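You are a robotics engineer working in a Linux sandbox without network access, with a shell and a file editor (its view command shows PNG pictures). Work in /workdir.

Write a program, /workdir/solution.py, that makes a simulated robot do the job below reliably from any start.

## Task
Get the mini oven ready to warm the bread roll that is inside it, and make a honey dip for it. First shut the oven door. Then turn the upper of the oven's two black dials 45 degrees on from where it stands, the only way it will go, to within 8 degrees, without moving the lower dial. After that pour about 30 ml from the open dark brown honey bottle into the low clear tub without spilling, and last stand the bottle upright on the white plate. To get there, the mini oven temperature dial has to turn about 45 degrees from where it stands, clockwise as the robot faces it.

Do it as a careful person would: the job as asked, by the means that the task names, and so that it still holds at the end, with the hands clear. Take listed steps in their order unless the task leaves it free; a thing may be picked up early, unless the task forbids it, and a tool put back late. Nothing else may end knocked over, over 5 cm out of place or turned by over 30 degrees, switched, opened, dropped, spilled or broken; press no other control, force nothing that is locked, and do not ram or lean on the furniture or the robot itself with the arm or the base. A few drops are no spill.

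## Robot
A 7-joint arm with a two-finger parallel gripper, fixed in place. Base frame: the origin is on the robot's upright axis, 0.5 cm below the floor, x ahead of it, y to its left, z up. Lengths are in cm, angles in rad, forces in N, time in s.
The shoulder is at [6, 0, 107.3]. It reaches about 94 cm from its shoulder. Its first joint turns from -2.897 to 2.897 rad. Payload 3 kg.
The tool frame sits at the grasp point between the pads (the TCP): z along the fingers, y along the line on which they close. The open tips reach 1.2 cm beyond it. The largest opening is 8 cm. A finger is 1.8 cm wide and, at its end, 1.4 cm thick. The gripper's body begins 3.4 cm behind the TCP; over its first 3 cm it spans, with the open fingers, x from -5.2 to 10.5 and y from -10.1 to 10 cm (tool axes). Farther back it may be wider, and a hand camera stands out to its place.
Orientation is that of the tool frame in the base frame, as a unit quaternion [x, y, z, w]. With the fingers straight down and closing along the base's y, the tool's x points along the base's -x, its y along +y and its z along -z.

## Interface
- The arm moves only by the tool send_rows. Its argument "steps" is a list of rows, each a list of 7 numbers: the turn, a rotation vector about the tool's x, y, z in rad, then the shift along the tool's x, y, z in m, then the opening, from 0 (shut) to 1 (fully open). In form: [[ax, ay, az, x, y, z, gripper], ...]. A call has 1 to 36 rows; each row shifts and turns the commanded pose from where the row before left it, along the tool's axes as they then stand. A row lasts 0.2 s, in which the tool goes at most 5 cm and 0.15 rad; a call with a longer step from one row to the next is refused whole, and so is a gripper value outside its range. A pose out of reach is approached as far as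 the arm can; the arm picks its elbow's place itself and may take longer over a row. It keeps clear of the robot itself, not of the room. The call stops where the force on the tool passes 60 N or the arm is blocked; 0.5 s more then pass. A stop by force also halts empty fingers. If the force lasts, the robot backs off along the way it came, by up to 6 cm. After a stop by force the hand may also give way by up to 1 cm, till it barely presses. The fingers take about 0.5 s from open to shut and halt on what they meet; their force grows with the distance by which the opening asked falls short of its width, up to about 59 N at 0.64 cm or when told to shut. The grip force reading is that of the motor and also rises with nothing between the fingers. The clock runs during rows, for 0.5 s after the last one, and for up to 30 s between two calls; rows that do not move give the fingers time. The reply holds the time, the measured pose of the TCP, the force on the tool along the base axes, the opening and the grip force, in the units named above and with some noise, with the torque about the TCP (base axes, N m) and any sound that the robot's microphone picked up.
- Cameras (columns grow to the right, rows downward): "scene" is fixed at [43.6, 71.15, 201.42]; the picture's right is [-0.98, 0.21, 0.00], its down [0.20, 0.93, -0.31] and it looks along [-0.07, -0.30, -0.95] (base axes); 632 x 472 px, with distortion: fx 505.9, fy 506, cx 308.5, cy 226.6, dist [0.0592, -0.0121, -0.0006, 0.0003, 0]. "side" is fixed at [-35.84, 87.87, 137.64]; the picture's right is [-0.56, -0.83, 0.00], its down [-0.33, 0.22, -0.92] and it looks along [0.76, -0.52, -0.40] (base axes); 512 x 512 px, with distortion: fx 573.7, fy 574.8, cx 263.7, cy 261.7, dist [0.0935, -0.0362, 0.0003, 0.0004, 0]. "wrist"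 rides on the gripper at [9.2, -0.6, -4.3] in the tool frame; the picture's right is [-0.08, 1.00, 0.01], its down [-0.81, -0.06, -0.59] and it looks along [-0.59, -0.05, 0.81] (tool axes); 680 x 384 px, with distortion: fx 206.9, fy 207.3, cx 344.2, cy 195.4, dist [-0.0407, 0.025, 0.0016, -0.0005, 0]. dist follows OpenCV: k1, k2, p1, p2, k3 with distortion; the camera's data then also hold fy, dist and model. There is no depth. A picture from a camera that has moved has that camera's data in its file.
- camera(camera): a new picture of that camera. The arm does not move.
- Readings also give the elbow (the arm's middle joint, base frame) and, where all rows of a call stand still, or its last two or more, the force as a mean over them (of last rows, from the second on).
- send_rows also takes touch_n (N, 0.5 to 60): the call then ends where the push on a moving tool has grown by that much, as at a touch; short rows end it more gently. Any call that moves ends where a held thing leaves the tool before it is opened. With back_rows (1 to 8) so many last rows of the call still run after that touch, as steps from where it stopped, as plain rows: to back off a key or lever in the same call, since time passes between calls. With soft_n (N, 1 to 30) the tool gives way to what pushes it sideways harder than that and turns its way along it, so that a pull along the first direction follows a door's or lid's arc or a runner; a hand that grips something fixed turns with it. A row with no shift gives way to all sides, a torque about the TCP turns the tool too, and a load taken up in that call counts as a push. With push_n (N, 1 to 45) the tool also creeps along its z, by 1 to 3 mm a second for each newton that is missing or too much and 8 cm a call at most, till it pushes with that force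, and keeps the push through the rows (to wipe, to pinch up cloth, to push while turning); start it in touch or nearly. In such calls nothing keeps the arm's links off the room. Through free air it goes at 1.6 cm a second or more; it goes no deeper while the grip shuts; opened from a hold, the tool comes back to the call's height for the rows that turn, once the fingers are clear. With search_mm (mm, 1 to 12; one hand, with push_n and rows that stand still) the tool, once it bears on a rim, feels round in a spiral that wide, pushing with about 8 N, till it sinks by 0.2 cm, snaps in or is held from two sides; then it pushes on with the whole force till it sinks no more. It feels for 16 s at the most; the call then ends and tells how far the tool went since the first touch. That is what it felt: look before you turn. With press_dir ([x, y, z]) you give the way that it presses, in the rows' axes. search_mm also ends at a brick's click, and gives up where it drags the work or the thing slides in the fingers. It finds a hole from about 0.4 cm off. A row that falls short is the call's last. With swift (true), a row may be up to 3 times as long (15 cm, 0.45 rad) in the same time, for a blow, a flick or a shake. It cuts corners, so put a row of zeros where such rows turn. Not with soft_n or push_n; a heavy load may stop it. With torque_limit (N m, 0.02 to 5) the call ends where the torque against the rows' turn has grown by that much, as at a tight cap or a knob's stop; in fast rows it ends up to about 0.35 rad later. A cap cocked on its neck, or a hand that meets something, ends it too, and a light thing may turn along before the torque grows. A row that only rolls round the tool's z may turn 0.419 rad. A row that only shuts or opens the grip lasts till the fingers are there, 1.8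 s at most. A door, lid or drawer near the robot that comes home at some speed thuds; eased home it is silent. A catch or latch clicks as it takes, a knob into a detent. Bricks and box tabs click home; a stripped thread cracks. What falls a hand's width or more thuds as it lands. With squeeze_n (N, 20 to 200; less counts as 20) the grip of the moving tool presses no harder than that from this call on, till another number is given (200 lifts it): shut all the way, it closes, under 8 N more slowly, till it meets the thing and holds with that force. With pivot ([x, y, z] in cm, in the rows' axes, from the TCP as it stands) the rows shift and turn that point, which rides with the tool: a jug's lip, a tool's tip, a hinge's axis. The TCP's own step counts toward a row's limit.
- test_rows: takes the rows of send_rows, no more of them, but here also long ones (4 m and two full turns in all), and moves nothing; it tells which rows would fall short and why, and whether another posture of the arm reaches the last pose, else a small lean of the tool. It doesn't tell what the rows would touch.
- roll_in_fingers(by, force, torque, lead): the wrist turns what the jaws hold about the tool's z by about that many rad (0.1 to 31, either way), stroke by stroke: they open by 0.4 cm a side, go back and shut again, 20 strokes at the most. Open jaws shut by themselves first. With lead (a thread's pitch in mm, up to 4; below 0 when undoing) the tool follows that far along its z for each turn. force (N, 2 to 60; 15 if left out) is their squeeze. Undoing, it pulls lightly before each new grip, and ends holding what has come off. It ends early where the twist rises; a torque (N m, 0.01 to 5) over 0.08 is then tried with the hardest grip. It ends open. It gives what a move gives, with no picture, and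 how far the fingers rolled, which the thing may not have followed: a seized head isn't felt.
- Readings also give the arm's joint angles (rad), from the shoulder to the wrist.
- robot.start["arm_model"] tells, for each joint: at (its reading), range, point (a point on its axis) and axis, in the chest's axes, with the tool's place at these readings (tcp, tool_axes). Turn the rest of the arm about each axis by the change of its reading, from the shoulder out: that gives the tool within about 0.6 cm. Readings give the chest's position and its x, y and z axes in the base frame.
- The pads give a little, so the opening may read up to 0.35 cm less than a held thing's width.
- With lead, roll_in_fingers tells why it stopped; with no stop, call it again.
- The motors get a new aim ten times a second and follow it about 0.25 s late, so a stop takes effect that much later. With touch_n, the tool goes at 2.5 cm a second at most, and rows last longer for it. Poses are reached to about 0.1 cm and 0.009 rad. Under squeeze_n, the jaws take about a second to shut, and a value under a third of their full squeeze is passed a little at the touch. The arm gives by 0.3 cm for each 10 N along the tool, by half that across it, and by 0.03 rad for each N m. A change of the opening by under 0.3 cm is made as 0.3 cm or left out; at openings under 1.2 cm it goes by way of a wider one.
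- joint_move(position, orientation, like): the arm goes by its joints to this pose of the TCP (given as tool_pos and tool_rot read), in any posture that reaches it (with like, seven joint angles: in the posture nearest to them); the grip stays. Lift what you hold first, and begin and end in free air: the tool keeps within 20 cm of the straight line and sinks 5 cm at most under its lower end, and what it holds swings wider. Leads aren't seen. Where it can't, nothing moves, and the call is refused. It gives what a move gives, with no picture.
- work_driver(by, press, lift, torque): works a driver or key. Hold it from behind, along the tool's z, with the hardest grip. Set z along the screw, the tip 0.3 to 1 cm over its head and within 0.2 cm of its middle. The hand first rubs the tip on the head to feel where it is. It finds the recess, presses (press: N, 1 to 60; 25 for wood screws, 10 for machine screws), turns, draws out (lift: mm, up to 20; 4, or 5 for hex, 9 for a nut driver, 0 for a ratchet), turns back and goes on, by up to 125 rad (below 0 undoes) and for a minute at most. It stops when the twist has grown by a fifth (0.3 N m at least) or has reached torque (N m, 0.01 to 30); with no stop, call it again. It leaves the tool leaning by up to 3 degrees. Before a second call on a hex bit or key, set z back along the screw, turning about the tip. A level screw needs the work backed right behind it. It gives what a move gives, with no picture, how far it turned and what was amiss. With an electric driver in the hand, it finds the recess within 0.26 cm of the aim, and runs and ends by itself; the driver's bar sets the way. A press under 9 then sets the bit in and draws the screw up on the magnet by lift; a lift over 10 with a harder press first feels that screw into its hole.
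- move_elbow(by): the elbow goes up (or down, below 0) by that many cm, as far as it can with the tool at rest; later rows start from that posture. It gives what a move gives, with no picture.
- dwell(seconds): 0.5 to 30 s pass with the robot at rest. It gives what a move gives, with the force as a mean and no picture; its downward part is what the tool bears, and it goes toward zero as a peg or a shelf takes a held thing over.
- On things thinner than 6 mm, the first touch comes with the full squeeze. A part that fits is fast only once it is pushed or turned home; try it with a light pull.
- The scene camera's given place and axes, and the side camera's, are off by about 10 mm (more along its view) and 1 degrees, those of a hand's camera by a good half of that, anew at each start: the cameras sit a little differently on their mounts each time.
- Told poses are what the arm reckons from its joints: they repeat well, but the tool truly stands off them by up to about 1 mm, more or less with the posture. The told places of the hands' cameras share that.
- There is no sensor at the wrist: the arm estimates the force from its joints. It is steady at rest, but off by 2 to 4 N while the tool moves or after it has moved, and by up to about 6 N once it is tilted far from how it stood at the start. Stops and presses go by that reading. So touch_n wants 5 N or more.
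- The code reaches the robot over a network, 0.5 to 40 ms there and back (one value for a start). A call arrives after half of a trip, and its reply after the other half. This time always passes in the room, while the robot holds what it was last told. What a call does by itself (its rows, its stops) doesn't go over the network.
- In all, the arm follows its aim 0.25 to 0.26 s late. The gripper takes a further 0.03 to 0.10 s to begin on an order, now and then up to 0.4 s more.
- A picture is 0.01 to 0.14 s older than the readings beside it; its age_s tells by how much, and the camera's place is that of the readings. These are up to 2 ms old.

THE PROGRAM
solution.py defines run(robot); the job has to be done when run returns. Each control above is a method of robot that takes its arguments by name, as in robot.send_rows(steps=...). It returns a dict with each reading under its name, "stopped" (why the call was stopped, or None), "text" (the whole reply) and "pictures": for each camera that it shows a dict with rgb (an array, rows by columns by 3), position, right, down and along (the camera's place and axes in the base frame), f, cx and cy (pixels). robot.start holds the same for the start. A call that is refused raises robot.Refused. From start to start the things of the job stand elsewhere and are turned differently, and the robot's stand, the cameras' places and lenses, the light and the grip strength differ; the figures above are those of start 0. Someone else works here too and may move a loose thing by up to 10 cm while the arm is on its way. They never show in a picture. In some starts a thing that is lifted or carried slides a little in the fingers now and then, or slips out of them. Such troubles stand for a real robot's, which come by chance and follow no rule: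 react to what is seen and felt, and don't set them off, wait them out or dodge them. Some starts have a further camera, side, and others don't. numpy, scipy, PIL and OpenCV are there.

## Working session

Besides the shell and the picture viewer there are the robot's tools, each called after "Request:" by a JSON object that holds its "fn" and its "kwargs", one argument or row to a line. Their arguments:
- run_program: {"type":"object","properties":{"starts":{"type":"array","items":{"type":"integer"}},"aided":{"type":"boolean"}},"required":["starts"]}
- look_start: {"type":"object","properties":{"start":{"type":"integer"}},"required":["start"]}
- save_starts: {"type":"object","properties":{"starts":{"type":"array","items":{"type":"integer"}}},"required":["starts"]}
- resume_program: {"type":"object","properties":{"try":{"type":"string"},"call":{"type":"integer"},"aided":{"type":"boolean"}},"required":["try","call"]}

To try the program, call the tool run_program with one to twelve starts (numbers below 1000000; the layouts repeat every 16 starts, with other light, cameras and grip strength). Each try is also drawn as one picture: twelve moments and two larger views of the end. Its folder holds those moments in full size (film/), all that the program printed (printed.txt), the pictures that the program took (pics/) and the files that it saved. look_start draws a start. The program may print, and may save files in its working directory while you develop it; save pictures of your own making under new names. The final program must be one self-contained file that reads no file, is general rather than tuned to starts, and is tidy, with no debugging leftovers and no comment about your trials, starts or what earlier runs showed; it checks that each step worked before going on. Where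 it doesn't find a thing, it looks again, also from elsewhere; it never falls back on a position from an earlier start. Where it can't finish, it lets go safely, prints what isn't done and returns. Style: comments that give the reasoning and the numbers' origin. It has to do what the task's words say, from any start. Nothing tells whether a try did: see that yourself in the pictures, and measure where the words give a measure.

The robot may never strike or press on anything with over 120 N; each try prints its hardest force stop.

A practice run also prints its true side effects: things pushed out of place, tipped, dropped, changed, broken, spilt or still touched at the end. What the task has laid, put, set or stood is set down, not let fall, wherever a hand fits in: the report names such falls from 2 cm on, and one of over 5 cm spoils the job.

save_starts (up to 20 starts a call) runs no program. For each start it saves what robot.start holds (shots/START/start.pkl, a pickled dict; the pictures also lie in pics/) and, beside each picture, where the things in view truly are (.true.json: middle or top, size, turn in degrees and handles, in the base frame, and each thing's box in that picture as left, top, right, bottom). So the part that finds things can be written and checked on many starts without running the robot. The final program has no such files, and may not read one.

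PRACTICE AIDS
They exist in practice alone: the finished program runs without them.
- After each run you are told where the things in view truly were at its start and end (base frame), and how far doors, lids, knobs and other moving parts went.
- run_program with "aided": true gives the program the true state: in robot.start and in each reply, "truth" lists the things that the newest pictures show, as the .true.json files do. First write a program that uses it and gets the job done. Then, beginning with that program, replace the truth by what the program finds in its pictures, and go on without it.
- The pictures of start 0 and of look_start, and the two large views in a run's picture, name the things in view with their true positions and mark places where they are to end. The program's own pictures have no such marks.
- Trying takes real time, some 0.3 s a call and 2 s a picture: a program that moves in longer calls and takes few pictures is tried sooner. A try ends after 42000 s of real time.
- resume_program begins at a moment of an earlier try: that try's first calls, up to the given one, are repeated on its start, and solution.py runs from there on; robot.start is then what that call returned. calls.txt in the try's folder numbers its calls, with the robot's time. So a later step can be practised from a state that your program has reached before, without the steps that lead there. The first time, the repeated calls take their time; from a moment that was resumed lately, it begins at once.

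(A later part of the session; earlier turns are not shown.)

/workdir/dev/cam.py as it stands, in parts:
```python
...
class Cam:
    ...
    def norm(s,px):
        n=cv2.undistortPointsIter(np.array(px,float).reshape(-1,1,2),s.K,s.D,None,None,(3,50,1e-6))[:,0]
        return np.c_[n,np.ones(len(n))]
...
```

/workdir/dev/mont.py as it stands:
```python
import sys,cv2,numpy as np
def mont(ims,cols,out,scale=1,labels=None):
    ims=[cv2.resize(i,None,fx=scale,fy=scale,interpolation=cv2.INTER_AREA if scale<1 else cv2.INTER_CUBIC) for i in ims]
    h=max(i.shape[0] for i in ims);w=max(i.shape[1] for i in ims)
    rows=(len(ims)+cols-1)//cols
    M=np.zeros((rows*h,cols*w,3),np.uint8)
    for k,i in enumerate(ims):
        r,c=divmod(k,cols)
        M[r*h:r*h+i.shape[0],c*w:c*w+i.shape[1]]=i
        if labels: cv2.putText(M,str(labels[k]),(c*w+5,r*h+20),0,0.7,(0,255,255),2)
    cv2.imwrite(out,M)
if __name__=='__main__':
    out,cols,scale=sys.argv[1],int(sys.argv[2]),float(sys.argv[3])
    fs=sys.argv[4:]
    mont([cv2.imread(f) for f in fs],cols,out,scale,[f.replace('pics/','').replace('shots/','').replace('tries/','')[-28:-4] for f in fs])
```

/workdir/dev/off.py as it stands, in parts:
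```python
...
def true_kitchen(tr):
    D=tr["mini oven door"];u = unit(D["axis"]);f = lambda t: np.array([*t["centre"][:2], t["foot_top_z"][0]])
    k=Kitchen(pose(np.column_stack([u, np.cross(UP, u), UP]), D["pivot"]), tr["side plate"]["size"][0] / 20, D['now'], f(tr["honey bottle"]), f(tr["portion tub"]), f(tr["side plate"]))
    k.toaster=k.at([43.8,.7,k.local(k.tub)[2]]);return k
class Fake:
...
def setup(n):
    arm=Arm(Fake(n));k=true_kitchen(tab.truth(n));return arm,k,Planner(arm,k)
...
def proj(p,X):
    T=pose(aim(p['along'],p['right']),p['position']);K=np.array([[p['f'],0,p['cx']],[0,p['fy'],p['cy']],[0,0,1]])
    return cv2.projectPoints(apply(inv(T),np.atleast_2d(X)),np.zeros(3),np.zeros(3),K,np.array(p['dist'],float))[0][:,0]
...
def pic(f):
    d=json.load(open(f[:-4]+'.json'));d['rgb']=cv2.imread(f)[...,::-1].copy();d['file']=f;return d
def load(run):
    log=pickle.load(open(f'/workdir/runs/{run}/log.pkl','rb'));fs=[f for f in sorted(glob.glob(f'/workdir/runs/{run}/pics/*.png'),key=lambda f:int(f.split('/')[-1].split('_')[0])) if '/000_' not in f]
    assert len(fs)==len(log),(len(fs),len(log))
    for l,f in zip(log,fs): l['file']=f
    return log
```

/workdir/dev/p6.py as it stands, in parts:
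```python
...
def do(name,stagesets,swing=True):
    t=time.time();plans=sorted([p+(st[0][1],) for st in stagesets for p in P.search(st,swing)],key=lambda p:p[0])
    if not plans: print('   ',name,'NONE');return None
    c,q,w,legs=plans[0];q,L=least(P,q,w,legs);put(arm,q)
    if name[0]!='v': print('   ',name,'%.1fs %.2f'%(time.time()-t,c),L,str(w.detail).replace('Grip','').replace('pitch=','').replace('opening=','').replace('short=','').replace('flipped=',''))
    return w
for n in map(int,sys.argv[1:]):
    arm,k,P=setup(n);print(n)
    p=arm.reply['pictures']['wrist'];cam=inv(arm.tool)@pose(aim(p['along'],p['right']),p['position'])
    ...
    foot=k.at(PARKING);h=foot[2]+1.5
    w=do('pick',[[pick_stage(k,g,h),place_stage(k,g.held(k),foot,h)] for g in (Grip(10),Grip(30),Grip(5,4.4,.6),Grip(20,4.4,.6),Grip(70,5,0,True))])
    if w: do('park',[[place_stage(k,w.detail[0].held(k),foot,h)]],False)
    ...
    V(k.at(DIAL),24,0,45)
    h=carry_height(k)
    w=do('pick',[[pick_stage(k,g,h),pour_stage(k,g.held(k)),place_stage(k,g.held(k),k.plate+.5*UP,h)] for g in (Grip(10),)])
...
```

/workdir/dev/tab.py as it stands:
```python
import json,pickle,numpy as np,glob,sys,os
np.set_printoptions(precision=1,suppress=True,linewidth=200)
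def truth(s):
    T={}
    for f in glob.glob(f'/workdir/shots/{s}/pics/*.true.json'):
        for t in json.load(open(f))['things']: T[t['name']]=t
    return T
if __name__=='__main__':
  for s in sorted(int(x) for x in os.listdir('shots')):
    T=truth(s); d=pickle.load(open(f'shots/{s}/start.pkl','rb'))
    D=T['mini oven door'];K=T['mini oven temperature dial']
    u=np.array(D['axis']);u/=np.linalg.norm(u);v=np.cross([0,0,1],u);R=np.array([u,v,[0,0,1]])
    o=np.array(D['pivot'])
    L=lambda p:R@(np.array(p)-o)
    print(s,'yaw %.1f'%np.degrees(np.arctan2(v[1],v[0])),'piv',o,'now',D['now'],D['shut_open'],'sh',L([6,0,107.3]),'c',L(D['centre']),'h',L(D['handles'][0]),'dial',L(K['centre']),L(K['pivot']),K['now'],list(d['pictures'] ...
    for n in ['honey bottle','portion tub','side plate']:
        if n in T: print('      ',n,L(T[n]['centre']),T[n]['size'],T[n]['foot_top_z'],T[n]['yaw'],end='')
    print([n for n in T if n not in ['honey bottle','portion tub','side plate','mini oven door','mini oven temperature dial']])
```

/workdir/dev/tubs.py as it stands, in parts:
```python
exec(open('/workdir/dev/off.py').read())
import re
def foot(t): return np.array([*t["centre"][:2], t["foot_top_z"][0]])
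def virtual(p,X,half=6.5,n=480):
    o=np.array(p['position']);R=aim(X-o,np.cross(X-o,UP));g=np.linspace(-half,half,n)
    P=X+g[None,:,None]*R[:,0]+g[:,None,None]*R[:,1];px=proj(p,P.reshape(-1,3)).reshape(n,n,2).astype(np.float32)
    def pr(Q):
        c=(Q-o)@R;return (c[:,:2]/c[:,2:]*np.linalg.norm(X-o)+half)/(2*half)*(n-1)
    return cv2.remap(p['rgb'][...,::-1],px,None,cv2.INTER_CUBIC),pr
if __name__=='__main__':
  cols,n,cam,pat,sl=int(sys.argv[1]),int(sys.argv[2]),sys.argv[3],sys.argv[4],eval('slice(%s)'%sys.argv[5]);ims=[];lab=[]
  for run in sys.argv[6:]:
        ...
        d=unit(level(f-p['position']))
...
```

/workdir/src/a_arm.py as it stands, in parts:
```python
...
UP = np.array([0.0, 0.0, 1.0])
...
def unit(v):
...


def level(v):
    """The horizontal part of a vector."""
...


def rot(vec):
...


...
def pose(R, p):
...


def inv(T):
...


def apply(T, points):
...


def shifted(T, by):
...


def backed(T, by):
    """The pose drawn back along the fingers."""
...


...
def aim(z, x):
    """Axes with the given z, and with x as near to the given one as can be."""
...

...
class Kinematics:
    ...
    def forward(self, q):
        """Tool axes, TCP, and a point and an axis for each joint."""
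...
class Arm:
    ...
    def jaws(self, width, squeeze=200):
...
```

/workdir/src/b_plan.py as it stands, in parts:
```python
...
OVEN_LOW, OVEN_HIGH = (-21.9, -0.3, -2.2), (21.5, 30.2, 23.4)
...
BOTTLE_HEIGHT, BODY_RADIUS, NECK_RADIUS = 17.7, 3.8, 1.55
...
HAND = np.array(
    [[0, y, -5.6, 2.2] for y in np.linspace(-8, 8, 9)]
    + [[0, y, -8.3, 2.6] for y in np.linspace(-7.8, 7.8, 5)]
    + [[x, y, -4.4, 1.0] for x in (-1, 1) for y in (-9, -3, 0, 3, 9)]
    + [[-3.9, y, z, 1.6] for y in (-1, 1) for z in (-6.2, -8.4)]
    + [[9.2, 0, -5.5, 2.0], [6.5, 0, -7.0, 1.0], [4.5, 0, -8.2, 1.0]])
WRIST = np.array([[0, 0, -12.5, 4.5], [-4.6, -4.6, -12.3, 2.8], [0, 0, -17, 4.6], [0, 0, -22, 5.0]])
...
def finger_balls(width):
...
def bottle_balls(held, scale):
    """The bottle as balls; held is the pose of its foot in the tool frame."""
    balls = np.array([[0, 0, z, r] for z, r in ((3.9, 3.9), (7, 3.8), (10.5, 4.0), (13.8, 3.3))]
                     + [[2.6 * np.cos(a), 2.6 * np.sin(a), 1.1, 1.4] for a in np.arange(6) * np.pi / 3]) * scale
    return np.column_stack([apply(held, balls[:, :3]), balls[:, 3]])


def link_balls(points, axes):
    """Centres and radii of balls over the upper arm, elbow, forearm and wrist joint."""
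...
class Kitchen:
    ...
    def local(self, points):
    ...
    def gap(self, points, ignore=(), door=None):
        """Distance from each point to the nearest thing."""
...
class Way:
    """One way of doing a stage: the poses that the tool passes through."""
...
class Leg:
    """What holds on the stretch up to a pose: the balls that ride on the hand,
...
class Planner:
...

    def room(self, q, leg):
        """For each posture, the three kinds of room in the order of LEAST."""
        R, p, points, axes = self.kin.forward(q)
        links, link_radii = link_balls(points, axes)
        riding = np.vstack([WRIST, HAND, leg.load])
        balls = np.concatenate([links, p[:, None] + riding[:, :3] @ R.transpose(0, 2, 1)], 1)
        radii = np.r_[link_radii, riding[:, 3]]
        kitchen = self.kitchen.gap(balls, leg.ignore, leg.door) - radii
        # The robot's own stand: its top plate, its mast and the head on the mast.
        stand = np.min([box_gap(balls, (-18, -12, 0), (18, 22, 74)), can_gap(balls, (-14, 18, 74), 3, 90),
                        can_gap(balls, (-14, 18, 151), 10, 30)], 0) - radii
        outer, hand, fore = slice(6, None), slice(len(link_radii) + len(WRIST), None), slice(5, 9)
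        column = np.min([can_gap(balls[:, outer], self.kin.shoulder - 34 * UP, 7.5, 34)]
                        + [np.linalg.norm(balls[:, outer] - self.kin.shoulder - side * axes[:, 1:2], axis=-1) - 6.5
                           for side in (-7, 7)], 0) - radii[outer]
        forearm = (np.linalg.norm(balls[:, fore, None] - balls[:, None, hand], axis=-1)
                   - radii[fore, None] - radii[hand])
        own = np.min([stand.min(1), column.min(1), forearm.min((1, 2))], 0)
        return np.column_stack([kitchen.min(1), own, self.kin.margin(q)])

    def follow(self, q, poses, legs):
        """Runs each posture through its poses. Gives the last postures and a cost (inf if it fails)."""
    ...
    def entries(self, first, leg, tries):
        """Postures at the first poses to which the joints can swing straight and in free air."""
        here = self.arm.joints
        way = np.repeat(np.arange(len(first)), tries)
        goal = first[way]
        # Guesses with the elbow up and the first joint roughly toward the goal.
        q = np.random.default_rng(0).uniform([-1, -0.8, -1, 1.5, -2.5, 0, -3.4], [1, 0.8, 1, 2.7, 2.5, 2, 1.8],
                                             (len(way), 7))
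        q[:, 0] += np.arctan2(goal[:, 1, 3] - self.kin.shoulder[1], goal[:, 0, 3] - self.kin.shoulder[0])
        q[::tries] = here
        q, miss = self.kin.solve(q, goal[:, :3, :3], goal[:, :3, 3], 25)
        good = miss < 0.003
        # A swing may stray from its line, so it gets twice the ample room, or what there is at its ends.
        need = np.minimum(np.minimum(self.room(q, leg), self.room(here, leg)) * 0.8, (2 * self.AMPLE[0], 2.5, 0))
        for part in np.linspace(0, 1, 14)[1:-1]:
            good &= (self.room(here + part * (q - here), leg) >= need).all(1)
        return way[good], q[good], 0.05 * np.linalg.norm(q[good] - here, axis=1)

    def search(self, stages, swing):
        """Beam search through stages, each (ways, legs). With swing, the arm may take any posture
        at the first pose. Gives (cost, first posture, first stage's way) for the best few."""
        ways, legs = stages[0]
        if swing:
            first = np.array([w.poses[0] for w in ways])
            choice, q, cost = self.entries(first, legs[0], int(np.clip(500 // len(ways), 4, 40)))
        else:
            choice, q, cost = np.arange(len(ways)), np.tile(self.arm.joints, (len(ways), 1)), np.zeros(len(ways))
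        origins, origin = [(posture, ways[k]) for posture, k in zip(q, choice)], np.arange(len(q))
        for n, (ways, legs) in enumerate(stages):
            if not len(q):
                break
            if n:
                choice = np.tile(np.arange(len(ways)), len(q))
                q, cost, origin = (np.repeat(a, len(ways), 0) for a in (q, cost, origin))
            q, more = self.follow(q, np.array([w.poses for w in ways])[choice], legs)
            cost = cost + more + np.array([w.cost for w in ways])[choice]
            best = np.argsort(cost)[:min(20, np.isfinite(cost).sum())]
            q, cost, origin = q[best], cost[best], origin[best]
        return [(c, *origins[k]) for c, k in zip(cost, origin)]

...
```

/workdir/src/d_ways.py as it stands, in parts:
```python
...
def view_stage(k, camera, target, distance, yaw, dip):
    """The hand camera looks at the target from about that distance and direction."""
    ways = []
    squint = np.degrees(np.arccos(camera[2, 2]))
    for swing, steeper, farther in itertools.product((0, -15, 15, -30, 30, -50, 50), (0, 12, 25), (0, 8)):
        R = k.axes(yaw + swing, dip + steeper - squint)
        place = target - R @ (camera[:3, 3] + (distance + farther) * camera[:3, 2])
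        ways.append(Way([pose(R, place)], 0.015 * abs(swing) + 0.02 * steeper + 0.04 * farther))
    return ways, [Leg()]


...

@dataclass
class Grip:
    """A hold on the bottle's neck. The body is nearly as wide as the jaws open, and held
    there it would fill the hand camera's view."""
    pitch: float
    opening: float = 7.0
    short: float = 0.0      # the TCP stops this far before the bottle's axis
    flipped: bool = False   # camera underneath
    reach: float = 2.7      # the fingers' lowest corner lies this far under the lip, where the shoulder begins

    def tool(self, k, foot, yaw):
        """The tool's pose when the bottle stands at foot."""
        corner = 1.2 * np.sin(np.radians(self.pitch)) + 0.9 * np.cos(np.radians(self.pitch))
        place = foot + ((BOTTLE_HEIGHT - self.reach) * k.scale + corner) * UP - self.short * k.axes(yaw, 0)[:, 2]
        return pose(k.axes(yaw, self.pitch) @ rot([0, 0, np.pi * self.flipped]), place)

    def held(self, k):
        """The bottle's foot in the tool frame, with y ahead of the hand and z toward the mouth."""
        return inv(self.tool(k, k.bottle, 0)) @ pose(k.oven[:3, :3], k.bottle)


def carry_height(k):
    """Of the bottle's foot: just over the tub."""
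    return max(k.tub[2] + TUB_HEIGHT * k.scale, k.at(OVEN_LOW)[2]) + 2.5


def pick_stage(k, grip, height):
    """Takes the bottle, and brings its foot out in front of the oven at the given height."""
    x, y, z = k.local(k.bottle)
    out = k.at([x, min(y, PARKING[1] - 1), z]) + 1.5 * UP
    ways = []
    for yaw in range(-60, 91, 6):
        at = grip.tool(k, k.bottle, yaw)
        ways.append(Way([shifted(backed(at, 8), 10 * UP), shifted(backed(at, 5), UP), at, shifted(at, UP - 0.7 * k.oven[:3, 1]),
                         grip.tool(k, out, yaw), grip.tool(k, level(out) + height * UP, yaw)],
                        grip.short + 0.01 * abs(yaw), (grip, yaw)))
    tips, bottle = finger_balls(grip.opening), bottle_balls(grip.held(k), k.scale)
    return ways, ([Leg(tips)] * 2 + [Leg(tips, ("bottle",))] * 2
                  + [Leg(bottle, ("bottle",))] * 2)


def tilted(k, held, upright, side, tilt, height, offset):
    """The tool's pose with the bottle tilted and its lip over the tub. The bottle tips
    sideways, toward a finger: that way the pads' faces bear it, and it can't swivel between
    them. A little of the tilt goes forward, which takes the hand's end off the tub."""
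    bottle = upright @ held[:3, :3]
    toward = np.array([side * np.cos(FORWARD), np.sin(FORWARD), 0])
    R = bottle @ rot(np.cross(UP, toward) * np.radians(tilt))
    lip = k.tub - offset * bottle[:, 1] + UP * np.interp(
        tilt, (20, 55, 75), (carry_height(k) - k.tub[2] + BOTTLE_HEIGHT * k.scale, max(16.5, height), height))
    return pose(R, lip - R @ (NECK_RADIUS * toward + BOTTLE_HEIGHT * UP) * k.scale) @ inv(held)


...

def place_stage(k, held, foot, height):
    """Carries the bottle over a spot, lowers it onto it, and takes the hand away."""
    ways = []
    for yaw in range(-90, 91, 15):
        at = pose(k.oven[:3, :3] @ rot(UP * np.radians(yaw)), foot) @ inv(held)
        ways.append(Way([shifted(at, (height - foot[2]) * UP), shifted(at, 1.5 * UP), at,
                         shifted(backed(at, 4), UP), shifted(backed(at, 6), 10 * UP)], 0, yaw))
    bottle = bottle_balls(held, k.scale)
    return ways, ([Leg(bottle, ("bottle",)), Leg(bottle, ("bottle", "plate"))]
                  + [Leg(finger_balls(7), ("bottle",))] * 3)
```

View /workdir/viz/a.png

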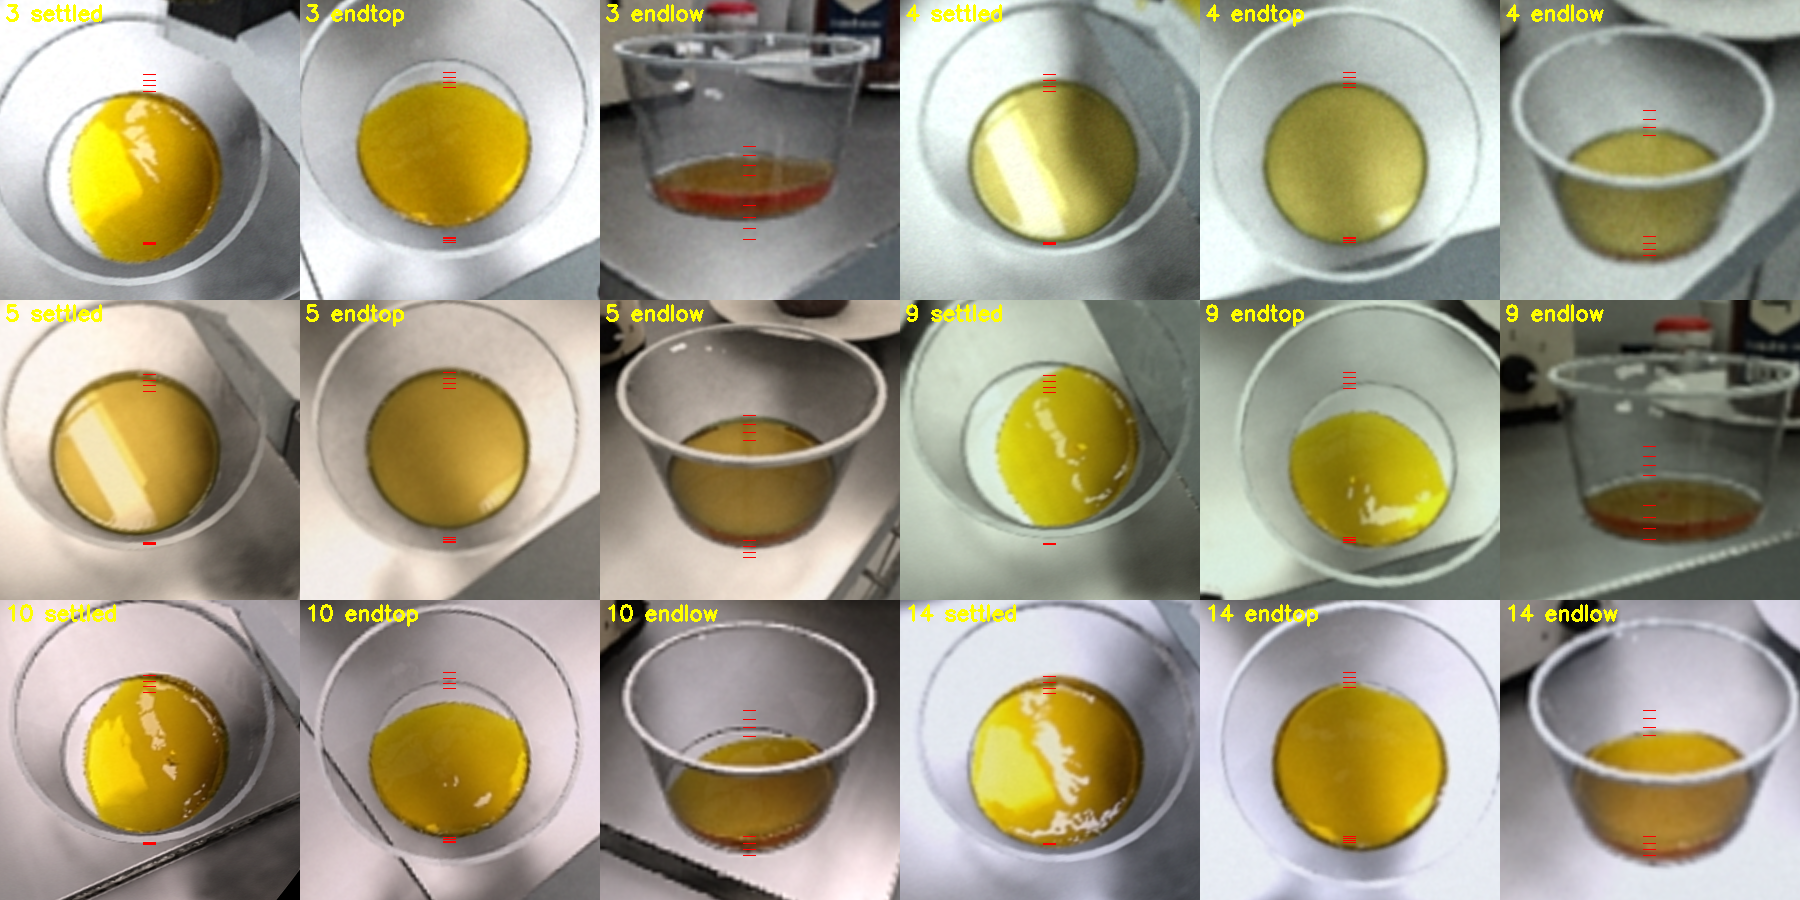

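```bash
cd /workdir && cat > dev/hand.py <<'E'
__name__='x'
exec(open('/workdir/dev/tubs.py').read())
cols,n,pat,sl=int(sys.argv[1]),int(sys.argv[2]),sys.argv[3].split(','),0;ims=[];lab=[]
for run in sys.argv[4:]:
    L=[l for l in load(run) if l['cam']=='wrist']
    for t in pat:
        m=[l for l in L if re.match(t,l['tag'])]
        if not m: m=L
        l=m[-1];p=pic(l['file']);x,y=proj(p,l['tool'][:3,3])[0];r=p['f']*.55
        M=np.array([[2*r/n,0,x-r],[0,2*r/n,y-r*.75]]);ims.append(cv2.warpAffine(p['rgb'][...,::-1],M,(n,n*3//4),flags=cv2.WARP_INVERSE_MAP|cv2.INTER_CUBIC));lab.append(run.split('start')[1]+' '+l['tag'])
mont(ims,cols,'viz/a.png',1,lab)
E
python dev/hand.py 5 330 'gripped,rest.* 1$,rest.* 13,upright,placed' 011_start3 011_start4 011_start8 011_start13 011_start15
cat > dev/p8.py <<'E'
exec(open('/workdir/dev/off.py').read())
L=load('011_start8');arm,k,P=setup(8);k=true_kitchen(L[-1]['truth']);P.kitchen=k
p=arm.reply['pictures']['wrist'];cam=inv(arm.tool)@pose(aim(p['along'],p['right']),p['position'])
print(k.local(L[-1]['tool'][:3,3]),k.oven[:3,:3].T@L[-1]['tool'][:3,2])
def hand_gap(k,T,load,ign):
    b=np.vstack([WRIST,HAND,load]);return (k.gap(apply(T,b[:,:3]),ign)-b[:,3]).min()
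print(np.array([hand_gap(k,w.poses[0],finger_balls(8),()) for w in view_stage(k,cam,k.tub,17,-45,22)[0]]).min())
E
python dev/p8.py; ls runs/011_start8/film | tail -4
```

```text
[44.8  -9.14 12.82] [ 0.21  0.56 -0.8 ]
-8.443113254364203
08_176s.png
09_231s.png
10_287s.png
11_313s.png
```

View /workdir/viz/a.png

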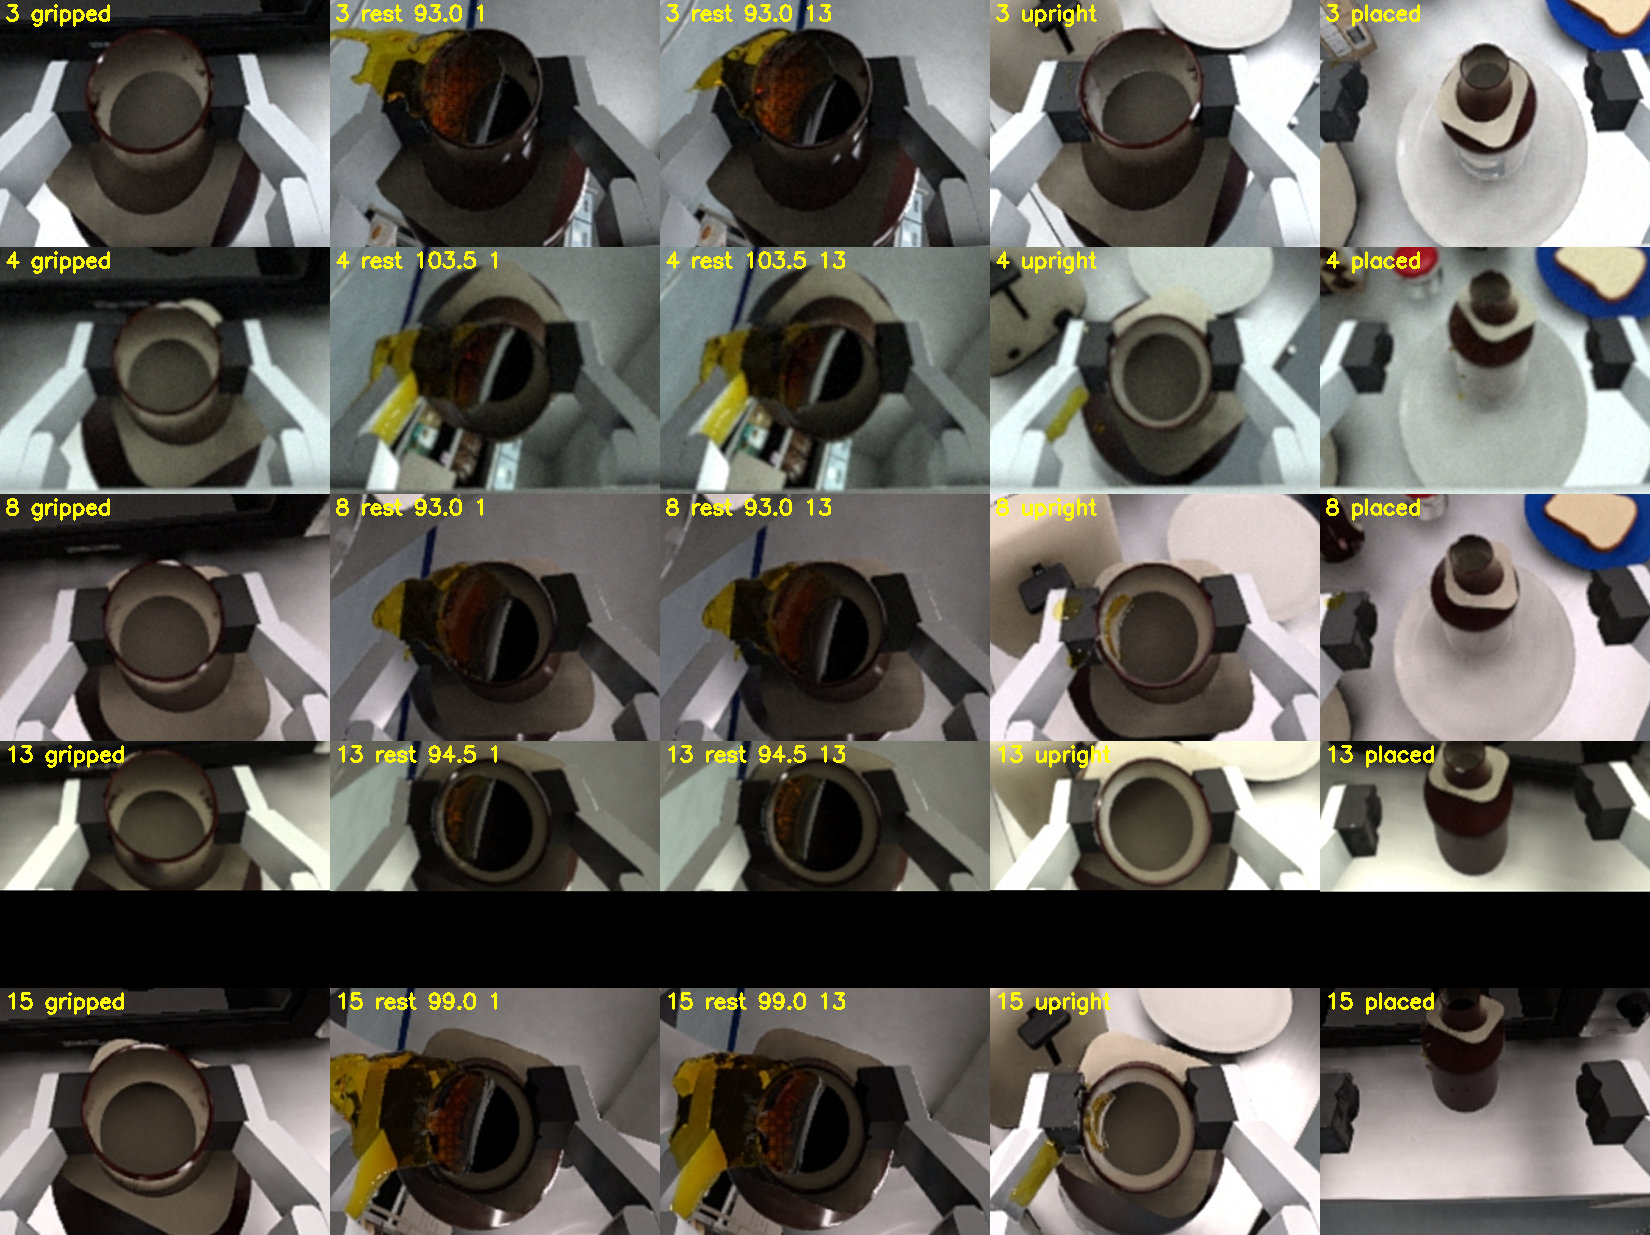

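```bash
cd /workdir
python - <<'E'
p='src/b_plan.py';s=open(p).read()
old=s[s.index("    def room(self"):s.index("        kitchen = self.kitchen.gap(")]
new='''    def balls(self, q, load):
        """For each posture, the centres of all the balls; their radii; the joints' axes."""
        R, p, points, axes = self.kin.forward(q)
        links, link_radii = link_balls(points, axes)
        riding = np.vstack([WRIST, HAND, load])
        centres = np.concatenate([links, p[:, None] + riding[:, :3] @ R.transpose(0, 2, 1)], 1)
        return centres, np.r_[link_radii, riding[:, 3]], axes

    def in_sight(self, q, load, eye, points):
        """For each posture, which of the points the arm leaves in view of a fixed camera."""
        centres, radii, _ = self.balls(q, load)
        along = (centres - eye) @ unit(points - eye).T
        return (((centres - eye) ** 2).sum(-1)[..., None] - along ** 2 > radii[:, None] ** 2).all(1)

    def room(self, q, leg):
        """For each posture, the three kinds of room in the order of LEAST."""
        balls, radii, axes = self.balls(q, leg.load)
'''
s=s.replace(old,new).replace("slice(len(link_radii) + len(WRIST), None)","slice(10 + len(WRIST), None)")
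old=s[s.index("        good = miss < 0.003"):s.index("    def search(self")]
new='''        # A swing is quick and may stray from its line, so it is kept well off everything:
        # 2.5 cm at its end, and 5 cm half way.
        good = (miss < 0.003) & (self.room(q, leg) >= (2.5, 2.0, self.LEAST[2])).all(1)
        way, q = way[good], q[good]
        start, end = np.minimum(self.room(here, leg)[0] - 0.3, (2.5, 2.0, 0)), np.array([2.5, 2.0, 0])
        for part in np.linspace(0, 1, 30)[1:-1]:
            if len(q):
                need = start + part * (end - start) + (2.5 * np.sin(np.pi * part) ** 2, 0, 0)
                good = (self.room(here + part * (q - here), leg) >= need).all(1)
                way, q = way[good], q[good]
        return way, q, 0.1 * np.linalg.norm(q - here, axis=1)

'''
s=s.replace(old,new)
s=s.replace("(10.5, 4.0), (13.8, 3.3))]","(10.5, 4.0), (14.2, 3.3), (16.8, 1.8))]")
open(p,'w').write(s)

p='src/d_ways.py';s=open(p).read()
old=s[s.index("@dataclass\nclass Grip"):s.index("    def held(self")]
new='''@dataclass
class Grip:
    """A hold on the upright bottle, with the fingers closing level."""
    pitch: float
    low: float              # height on the bottle of the fingers' lowest corner
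    opening: float = 7.0
    short: float = 0.0      # the TCP stops this far before the bottle's axis
    flipped: bool = False   # camera underneath

    def tool(self, k, foot, yaw):
        """The tool's pose when the bottle stands at foot."""
        corner = 1.2 * np.sin(np.radians(self.pitch)) + 0.9 * np.cos(np.radians(self.pitch))
        place = foot + (self.low * k.scale + corner) * UP - self.short * k.axes(yaw, 0)[:, 2]
        return pose(k.axes(yaw, self.pitch) @ rot([0, 0, np.pi * self.flipped]), place)

'''
s=s.replace(old,new)
s=s.replace('''def carry_height(k):''','''# The neck, just over its paper collar, is easy to take even in a corner, but honey would run
# over the fingers there. For pouring, the bottle is held by its waist, which leaves the open
# jaws 0.4 cm a side, with the palm as near to it.
NECK_GRIPS = (Grip(10, 15.3), Grip(30, 15.3), Grip(20, 15.3, 4.6, 0.5), Grip(70, 15.2, 5.0, flipped=True))
WAIST_GRIP = Grip(3, 6.3, 8.0, 0.55)


def carry_height(k):''')
old=s[s.index("def tilted("):s.index("def place_stage")]
new='''def tilted(k, held, yaw, side, height, tilt):
    """The tool's pose with the bottle tilted and its lip over the tub. The bottle tips sideways,
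    onto a finger, so that its weight can't draw it out of the jaws. The stream leaves the lip
    at a slant, so the lip stays a little before the tub's middle."""
    upright, toward = k.oven[:3, :3] @ rot(UP * np.radians(yaw)), np.array([side, 0.0, 0.0])
    R = upright @ rot(np.cross(UP, toward) * np.radians(tilt))
    carried = carry_height(k) - k.tub[2] + BOTTLE_HEIGHT * k.scale
    lip = k.tub - 0.5 * upright @ toward + UP * np.interp(tilt, (20, 50, 75), (carried, max(20, height), height))
    return pose(R, lip - R @ (NECK_RADIUS * toward + BOTTLE_HEIGHT * UP) * k.scale) @ inv(held)


PARKING = np.array([0, -10, OVEN_LOW[2]])
POUR_TILTS = (0, 20, 35, 50, 75, 90, 105, 90, 75, 50, 35, 20, 0)


def pour_stage(k, held):
    ways = [Way([tilted(k, held, yaw, side, height, tilt) for tilt in POUR_TILTS], 0.4 * (height - 13), (yaw, side, height))
            for yaw, side, height in itertools.product(range(-75, 76, 15), (-1, 1), (13, 15.5, 18))]
    return ways, [Leg(bottle_balls(held, k.scale), ("bottle",))] * len(POUR_TILTS)


'''
s=s.replace(old,new)
s=s.replace("min(y, PARKING[1] - 1)","min(y, PARKING[1] - 0.7)").replace("[Leg(finger_balls(7), (\"bottle\",))] * 3","[Leg(finger_balls(8), (\"bottle\",))] * 3")
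s=s.replace("[shifted(backed(at, 8), 10 * UP), shifted(backed(at, 5), UP), at,","[shifted(backed(at, 10), 10 * UP), backed(at, 5), at,").replace("shifted(backed(at, 4), UP), shifted(backed(at, 6), 10 * UP)]","backed(at, 5), shifted(backed(at, 8), 12 * UP)]")
open(p,'w').write(s)
s=open('dev/p6.py').read()
s=s.replace("for g in (Grip(10),Grip(30),Grip(5,4.4,.6),Grip(20,4.4,.6),Grip(70,5,0,True))","for g in NECK_GRIPS")
s=s[:s.index("    h=carry_height(k)")]+'''    h=carry_height(k);g=WAIST_GRIP;held=g.held(k)
    w=do('waist',[[pick_stage(k,g,h),pour_stage(k,held)]])
    if w:
        q0=arm.joints
        w=do('pour',[[pour_stage(k,held)]],False)
        G=np.mgrid[-3.6:3.7:.4,-3.6:3.7:.4].reshape(2,-1).T;G=G[np.hypot(*G.T)<3.6];G=k.tub+np.c_[G,0*G[:,0]+.5];load=bottle_balls(held,k.scale)
        for m in (n,n+16):
            eye=np.array(Fake(m).start['pictures']['scene']['position']);vis=[]
            for j in (1,4,6): q,_=P.follow(q0[None],np.array([w.poses]),[Leg(load,('bottle',))]*j);vis.append(int(100*P.in_sight(q,load,eye,G).mean()))
            d=k.oven[:3,:3].T@(eye-k.tub);print('vis',vis,d[:2]/d[2],end=' ')
        if not do('place',[[place_stage(k,held,k.plate+.5*UP,h)]],False):
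            do('park',[[place_stage(k,held,foot,h)]],False)
            do('pick',[[pick_stage(k,g,h),place_stage(k,g.held(k),k.plate+.5*UP,h)] for g in NECK_GRIPS[:2]])
'''
s=s.replace("print('   ',name,'NONE')","print('|',name,'NONE',end=' ')").replace("print(n)","print('\\n',n,end=' ')")
i=s.index("    if name[0]!='v'");j=s.index("    return w")
s=s[:i]+"    if name[0]!='v' and name not in('park','door'): print('|',name,'%.1f'%L[0],(w.detail[0].pitch,w.detail[1]) if name in('pick','waist') else w.detail,end=' ')\n"+s[j:]
open('dev/p6.py','w').write(s)
E
(OMP_NUM_THREADS=1 python dev/p6.py 0 1 2 3 4 5 6 7 > /tmp/a.txt 2>&1 &  OMP_NUM_THREADS=1 python dev/p6.py 8 9 10 11 12 13 14 15 > /tmp/b.txt 2>&1; wait); cat /tmp/a.txt /tmp/b.txt
```

```text
 0 | pick 1.1 (10, -6) | dial 2.6 (90, -10) | waist 1.2 (3, 0) | pour 0.8 (-60, -1, 15.5) vis [65, 100, 100] [-0.2  0.2] vis [29, 83, 71] [0.  0.1] | place NONE | pick NONE 
 1 | pick 1.2 (10, -12) | dial 2.7 (90, -10) | waist 1.2 (3, 0) | pour 0.9 (-60, -1, 15.5) vis [29, 85, 71] [-0.1 -0. ] vis [38, 92, 81] [0.1 0.1] | place NONE | pick NONE 
 2 | pick 0.9 (30, 0) | dial 2.5 (90, -20) | waist NONE 
 3 | pick 0.9 (30, 0) | dial 2.5 (90, -20) | waist 1.2 (3, 0) | pour 0.9 (-60, -1, 15.5) vis [24, 81, 67] [-0.1 -0. ] vis [0, 38, 34] [ 0.1 -0.1] | place NONE | pick NONE 
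 4 | pick 1.2 (30, -6) | dial 2.7 (90, -10) | waist 1.2 (3, 0) | pour 0.9 (-75, -1, 15.5) vis [13, 72, 63] [-0.2 -0.1] vis [19, 100, 100] [-0.4  0.1] | place NONE | pick NONE 
 5 | pick 1.2 (10, 0) | dial 2.8 (60, 0) | waist 1.2 (3, 0) | pour 1.1 (-75, -1, 15.5) vis [18, 100, 89] [-0.3  0.1] vis [0, 44, 42] [-0.3 -0.2] | place NONE | pick NONE 
 6 | pick 0.9 (10, 0) | dial 2.7 (90, -10) | waist 1.2 (3, 0) | pour 1.1 (-75, -1, 15.5) vis [35, 98, 84] [-0.1  0. ] vis [59, 100, 98] [-0.1  0.2] | place NONE | pick NONE 
 7 | pick 0.7 (70, 72) | dial 2.5 (-45, 0) | waist 1.2 (3, 0) | pour 0.8 (-75, -1, 15.5) vis [0, 21, 25] [-0.1 -0.2] vis [8, 100, 94] [-0.4  0.1] | place NONE | pick NONE 
 8 | pick 1.2 (10, -12) | dial 2.6 (90, -20) | waist 1.2 (3, 0) | pour 1.1 (-60, -1, 15.5) vis [22, 78, 68] [-0.2 -0.1] vis [1, 92, 75] [-0.4 -0.1] | place NONE | pick NONE 
 9 | pick 1.2 (10, -6) | dial 2.7 (90, -10) | waist 1.2 (3, 0) | pour 0.9 (-60, -1, 15.5) vis [52, 100, 92] [-0.   0.1] vis [46, 100, 88] [-0.1  0.1] | place NONE | pick NONE 
 10 | pick 1.2 (10, 0) | dial 2.8 (60, 0) | waist 1.2 (3, 0) | pour 1.0 (-60, -1, 15.5) vis [48, 99, 92] [0.1 0.1] vis [30, 61, 61] [ 0.3 -0.1] | place 0.5 -45 
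 11 | pick NONE | dial 2.6 (90, -20) | waist 1.2 (3, 0) | pour 1.1 (-60, -1, 15.5) vis [2, 44, 40] [-0.  -0.1] vis [37, 90, 78] [-0.   0.1] | place NONE | pick NONE 
 12 | pick 0.9 (10, 30) | dial 2.4 (-45, 0) | waist 1.2 (3, 0) | pour 0.9 (-60, -1, 15.5) vis [26, 79, 68] [-0.1 -0. ] vis [0, 27, 25] [ 0.  -0.1] | place NONE | pick NONE 
 13 | pick 1.1 (10, -6) | dial 2.5 (90, -20) | waist 1.2 (3, 0) | pour 0.8 (-60, -1, 15.5) vis [35, 90, 79] [0.1 0.1] vis [46, 100, 100] [-0.3  0.1] | place NONE | pick NONE 
 14 | pick 0.9 (30, 0) | dial 2.6 (90, -20) | waist 1.2 (3, 0) | pour 1.1 (-60, -1, 15.5) vis [43, 100, 91] [-0.1  0. ] vis [9, 26, 28] [ 0.2 -0.2] | place 0.5 -45 
 15 | pick 0.8 (70, 36) | dial 2.8 (60, 0) | waist 1.2 (3, 0) | pour 1.0 (-60, -1, 18) vis [5, 10, 11] [ 0.2 -0.2] vis [0, 27, 42] [-0.1 -0.3] | place NONE | pick NONE 
```

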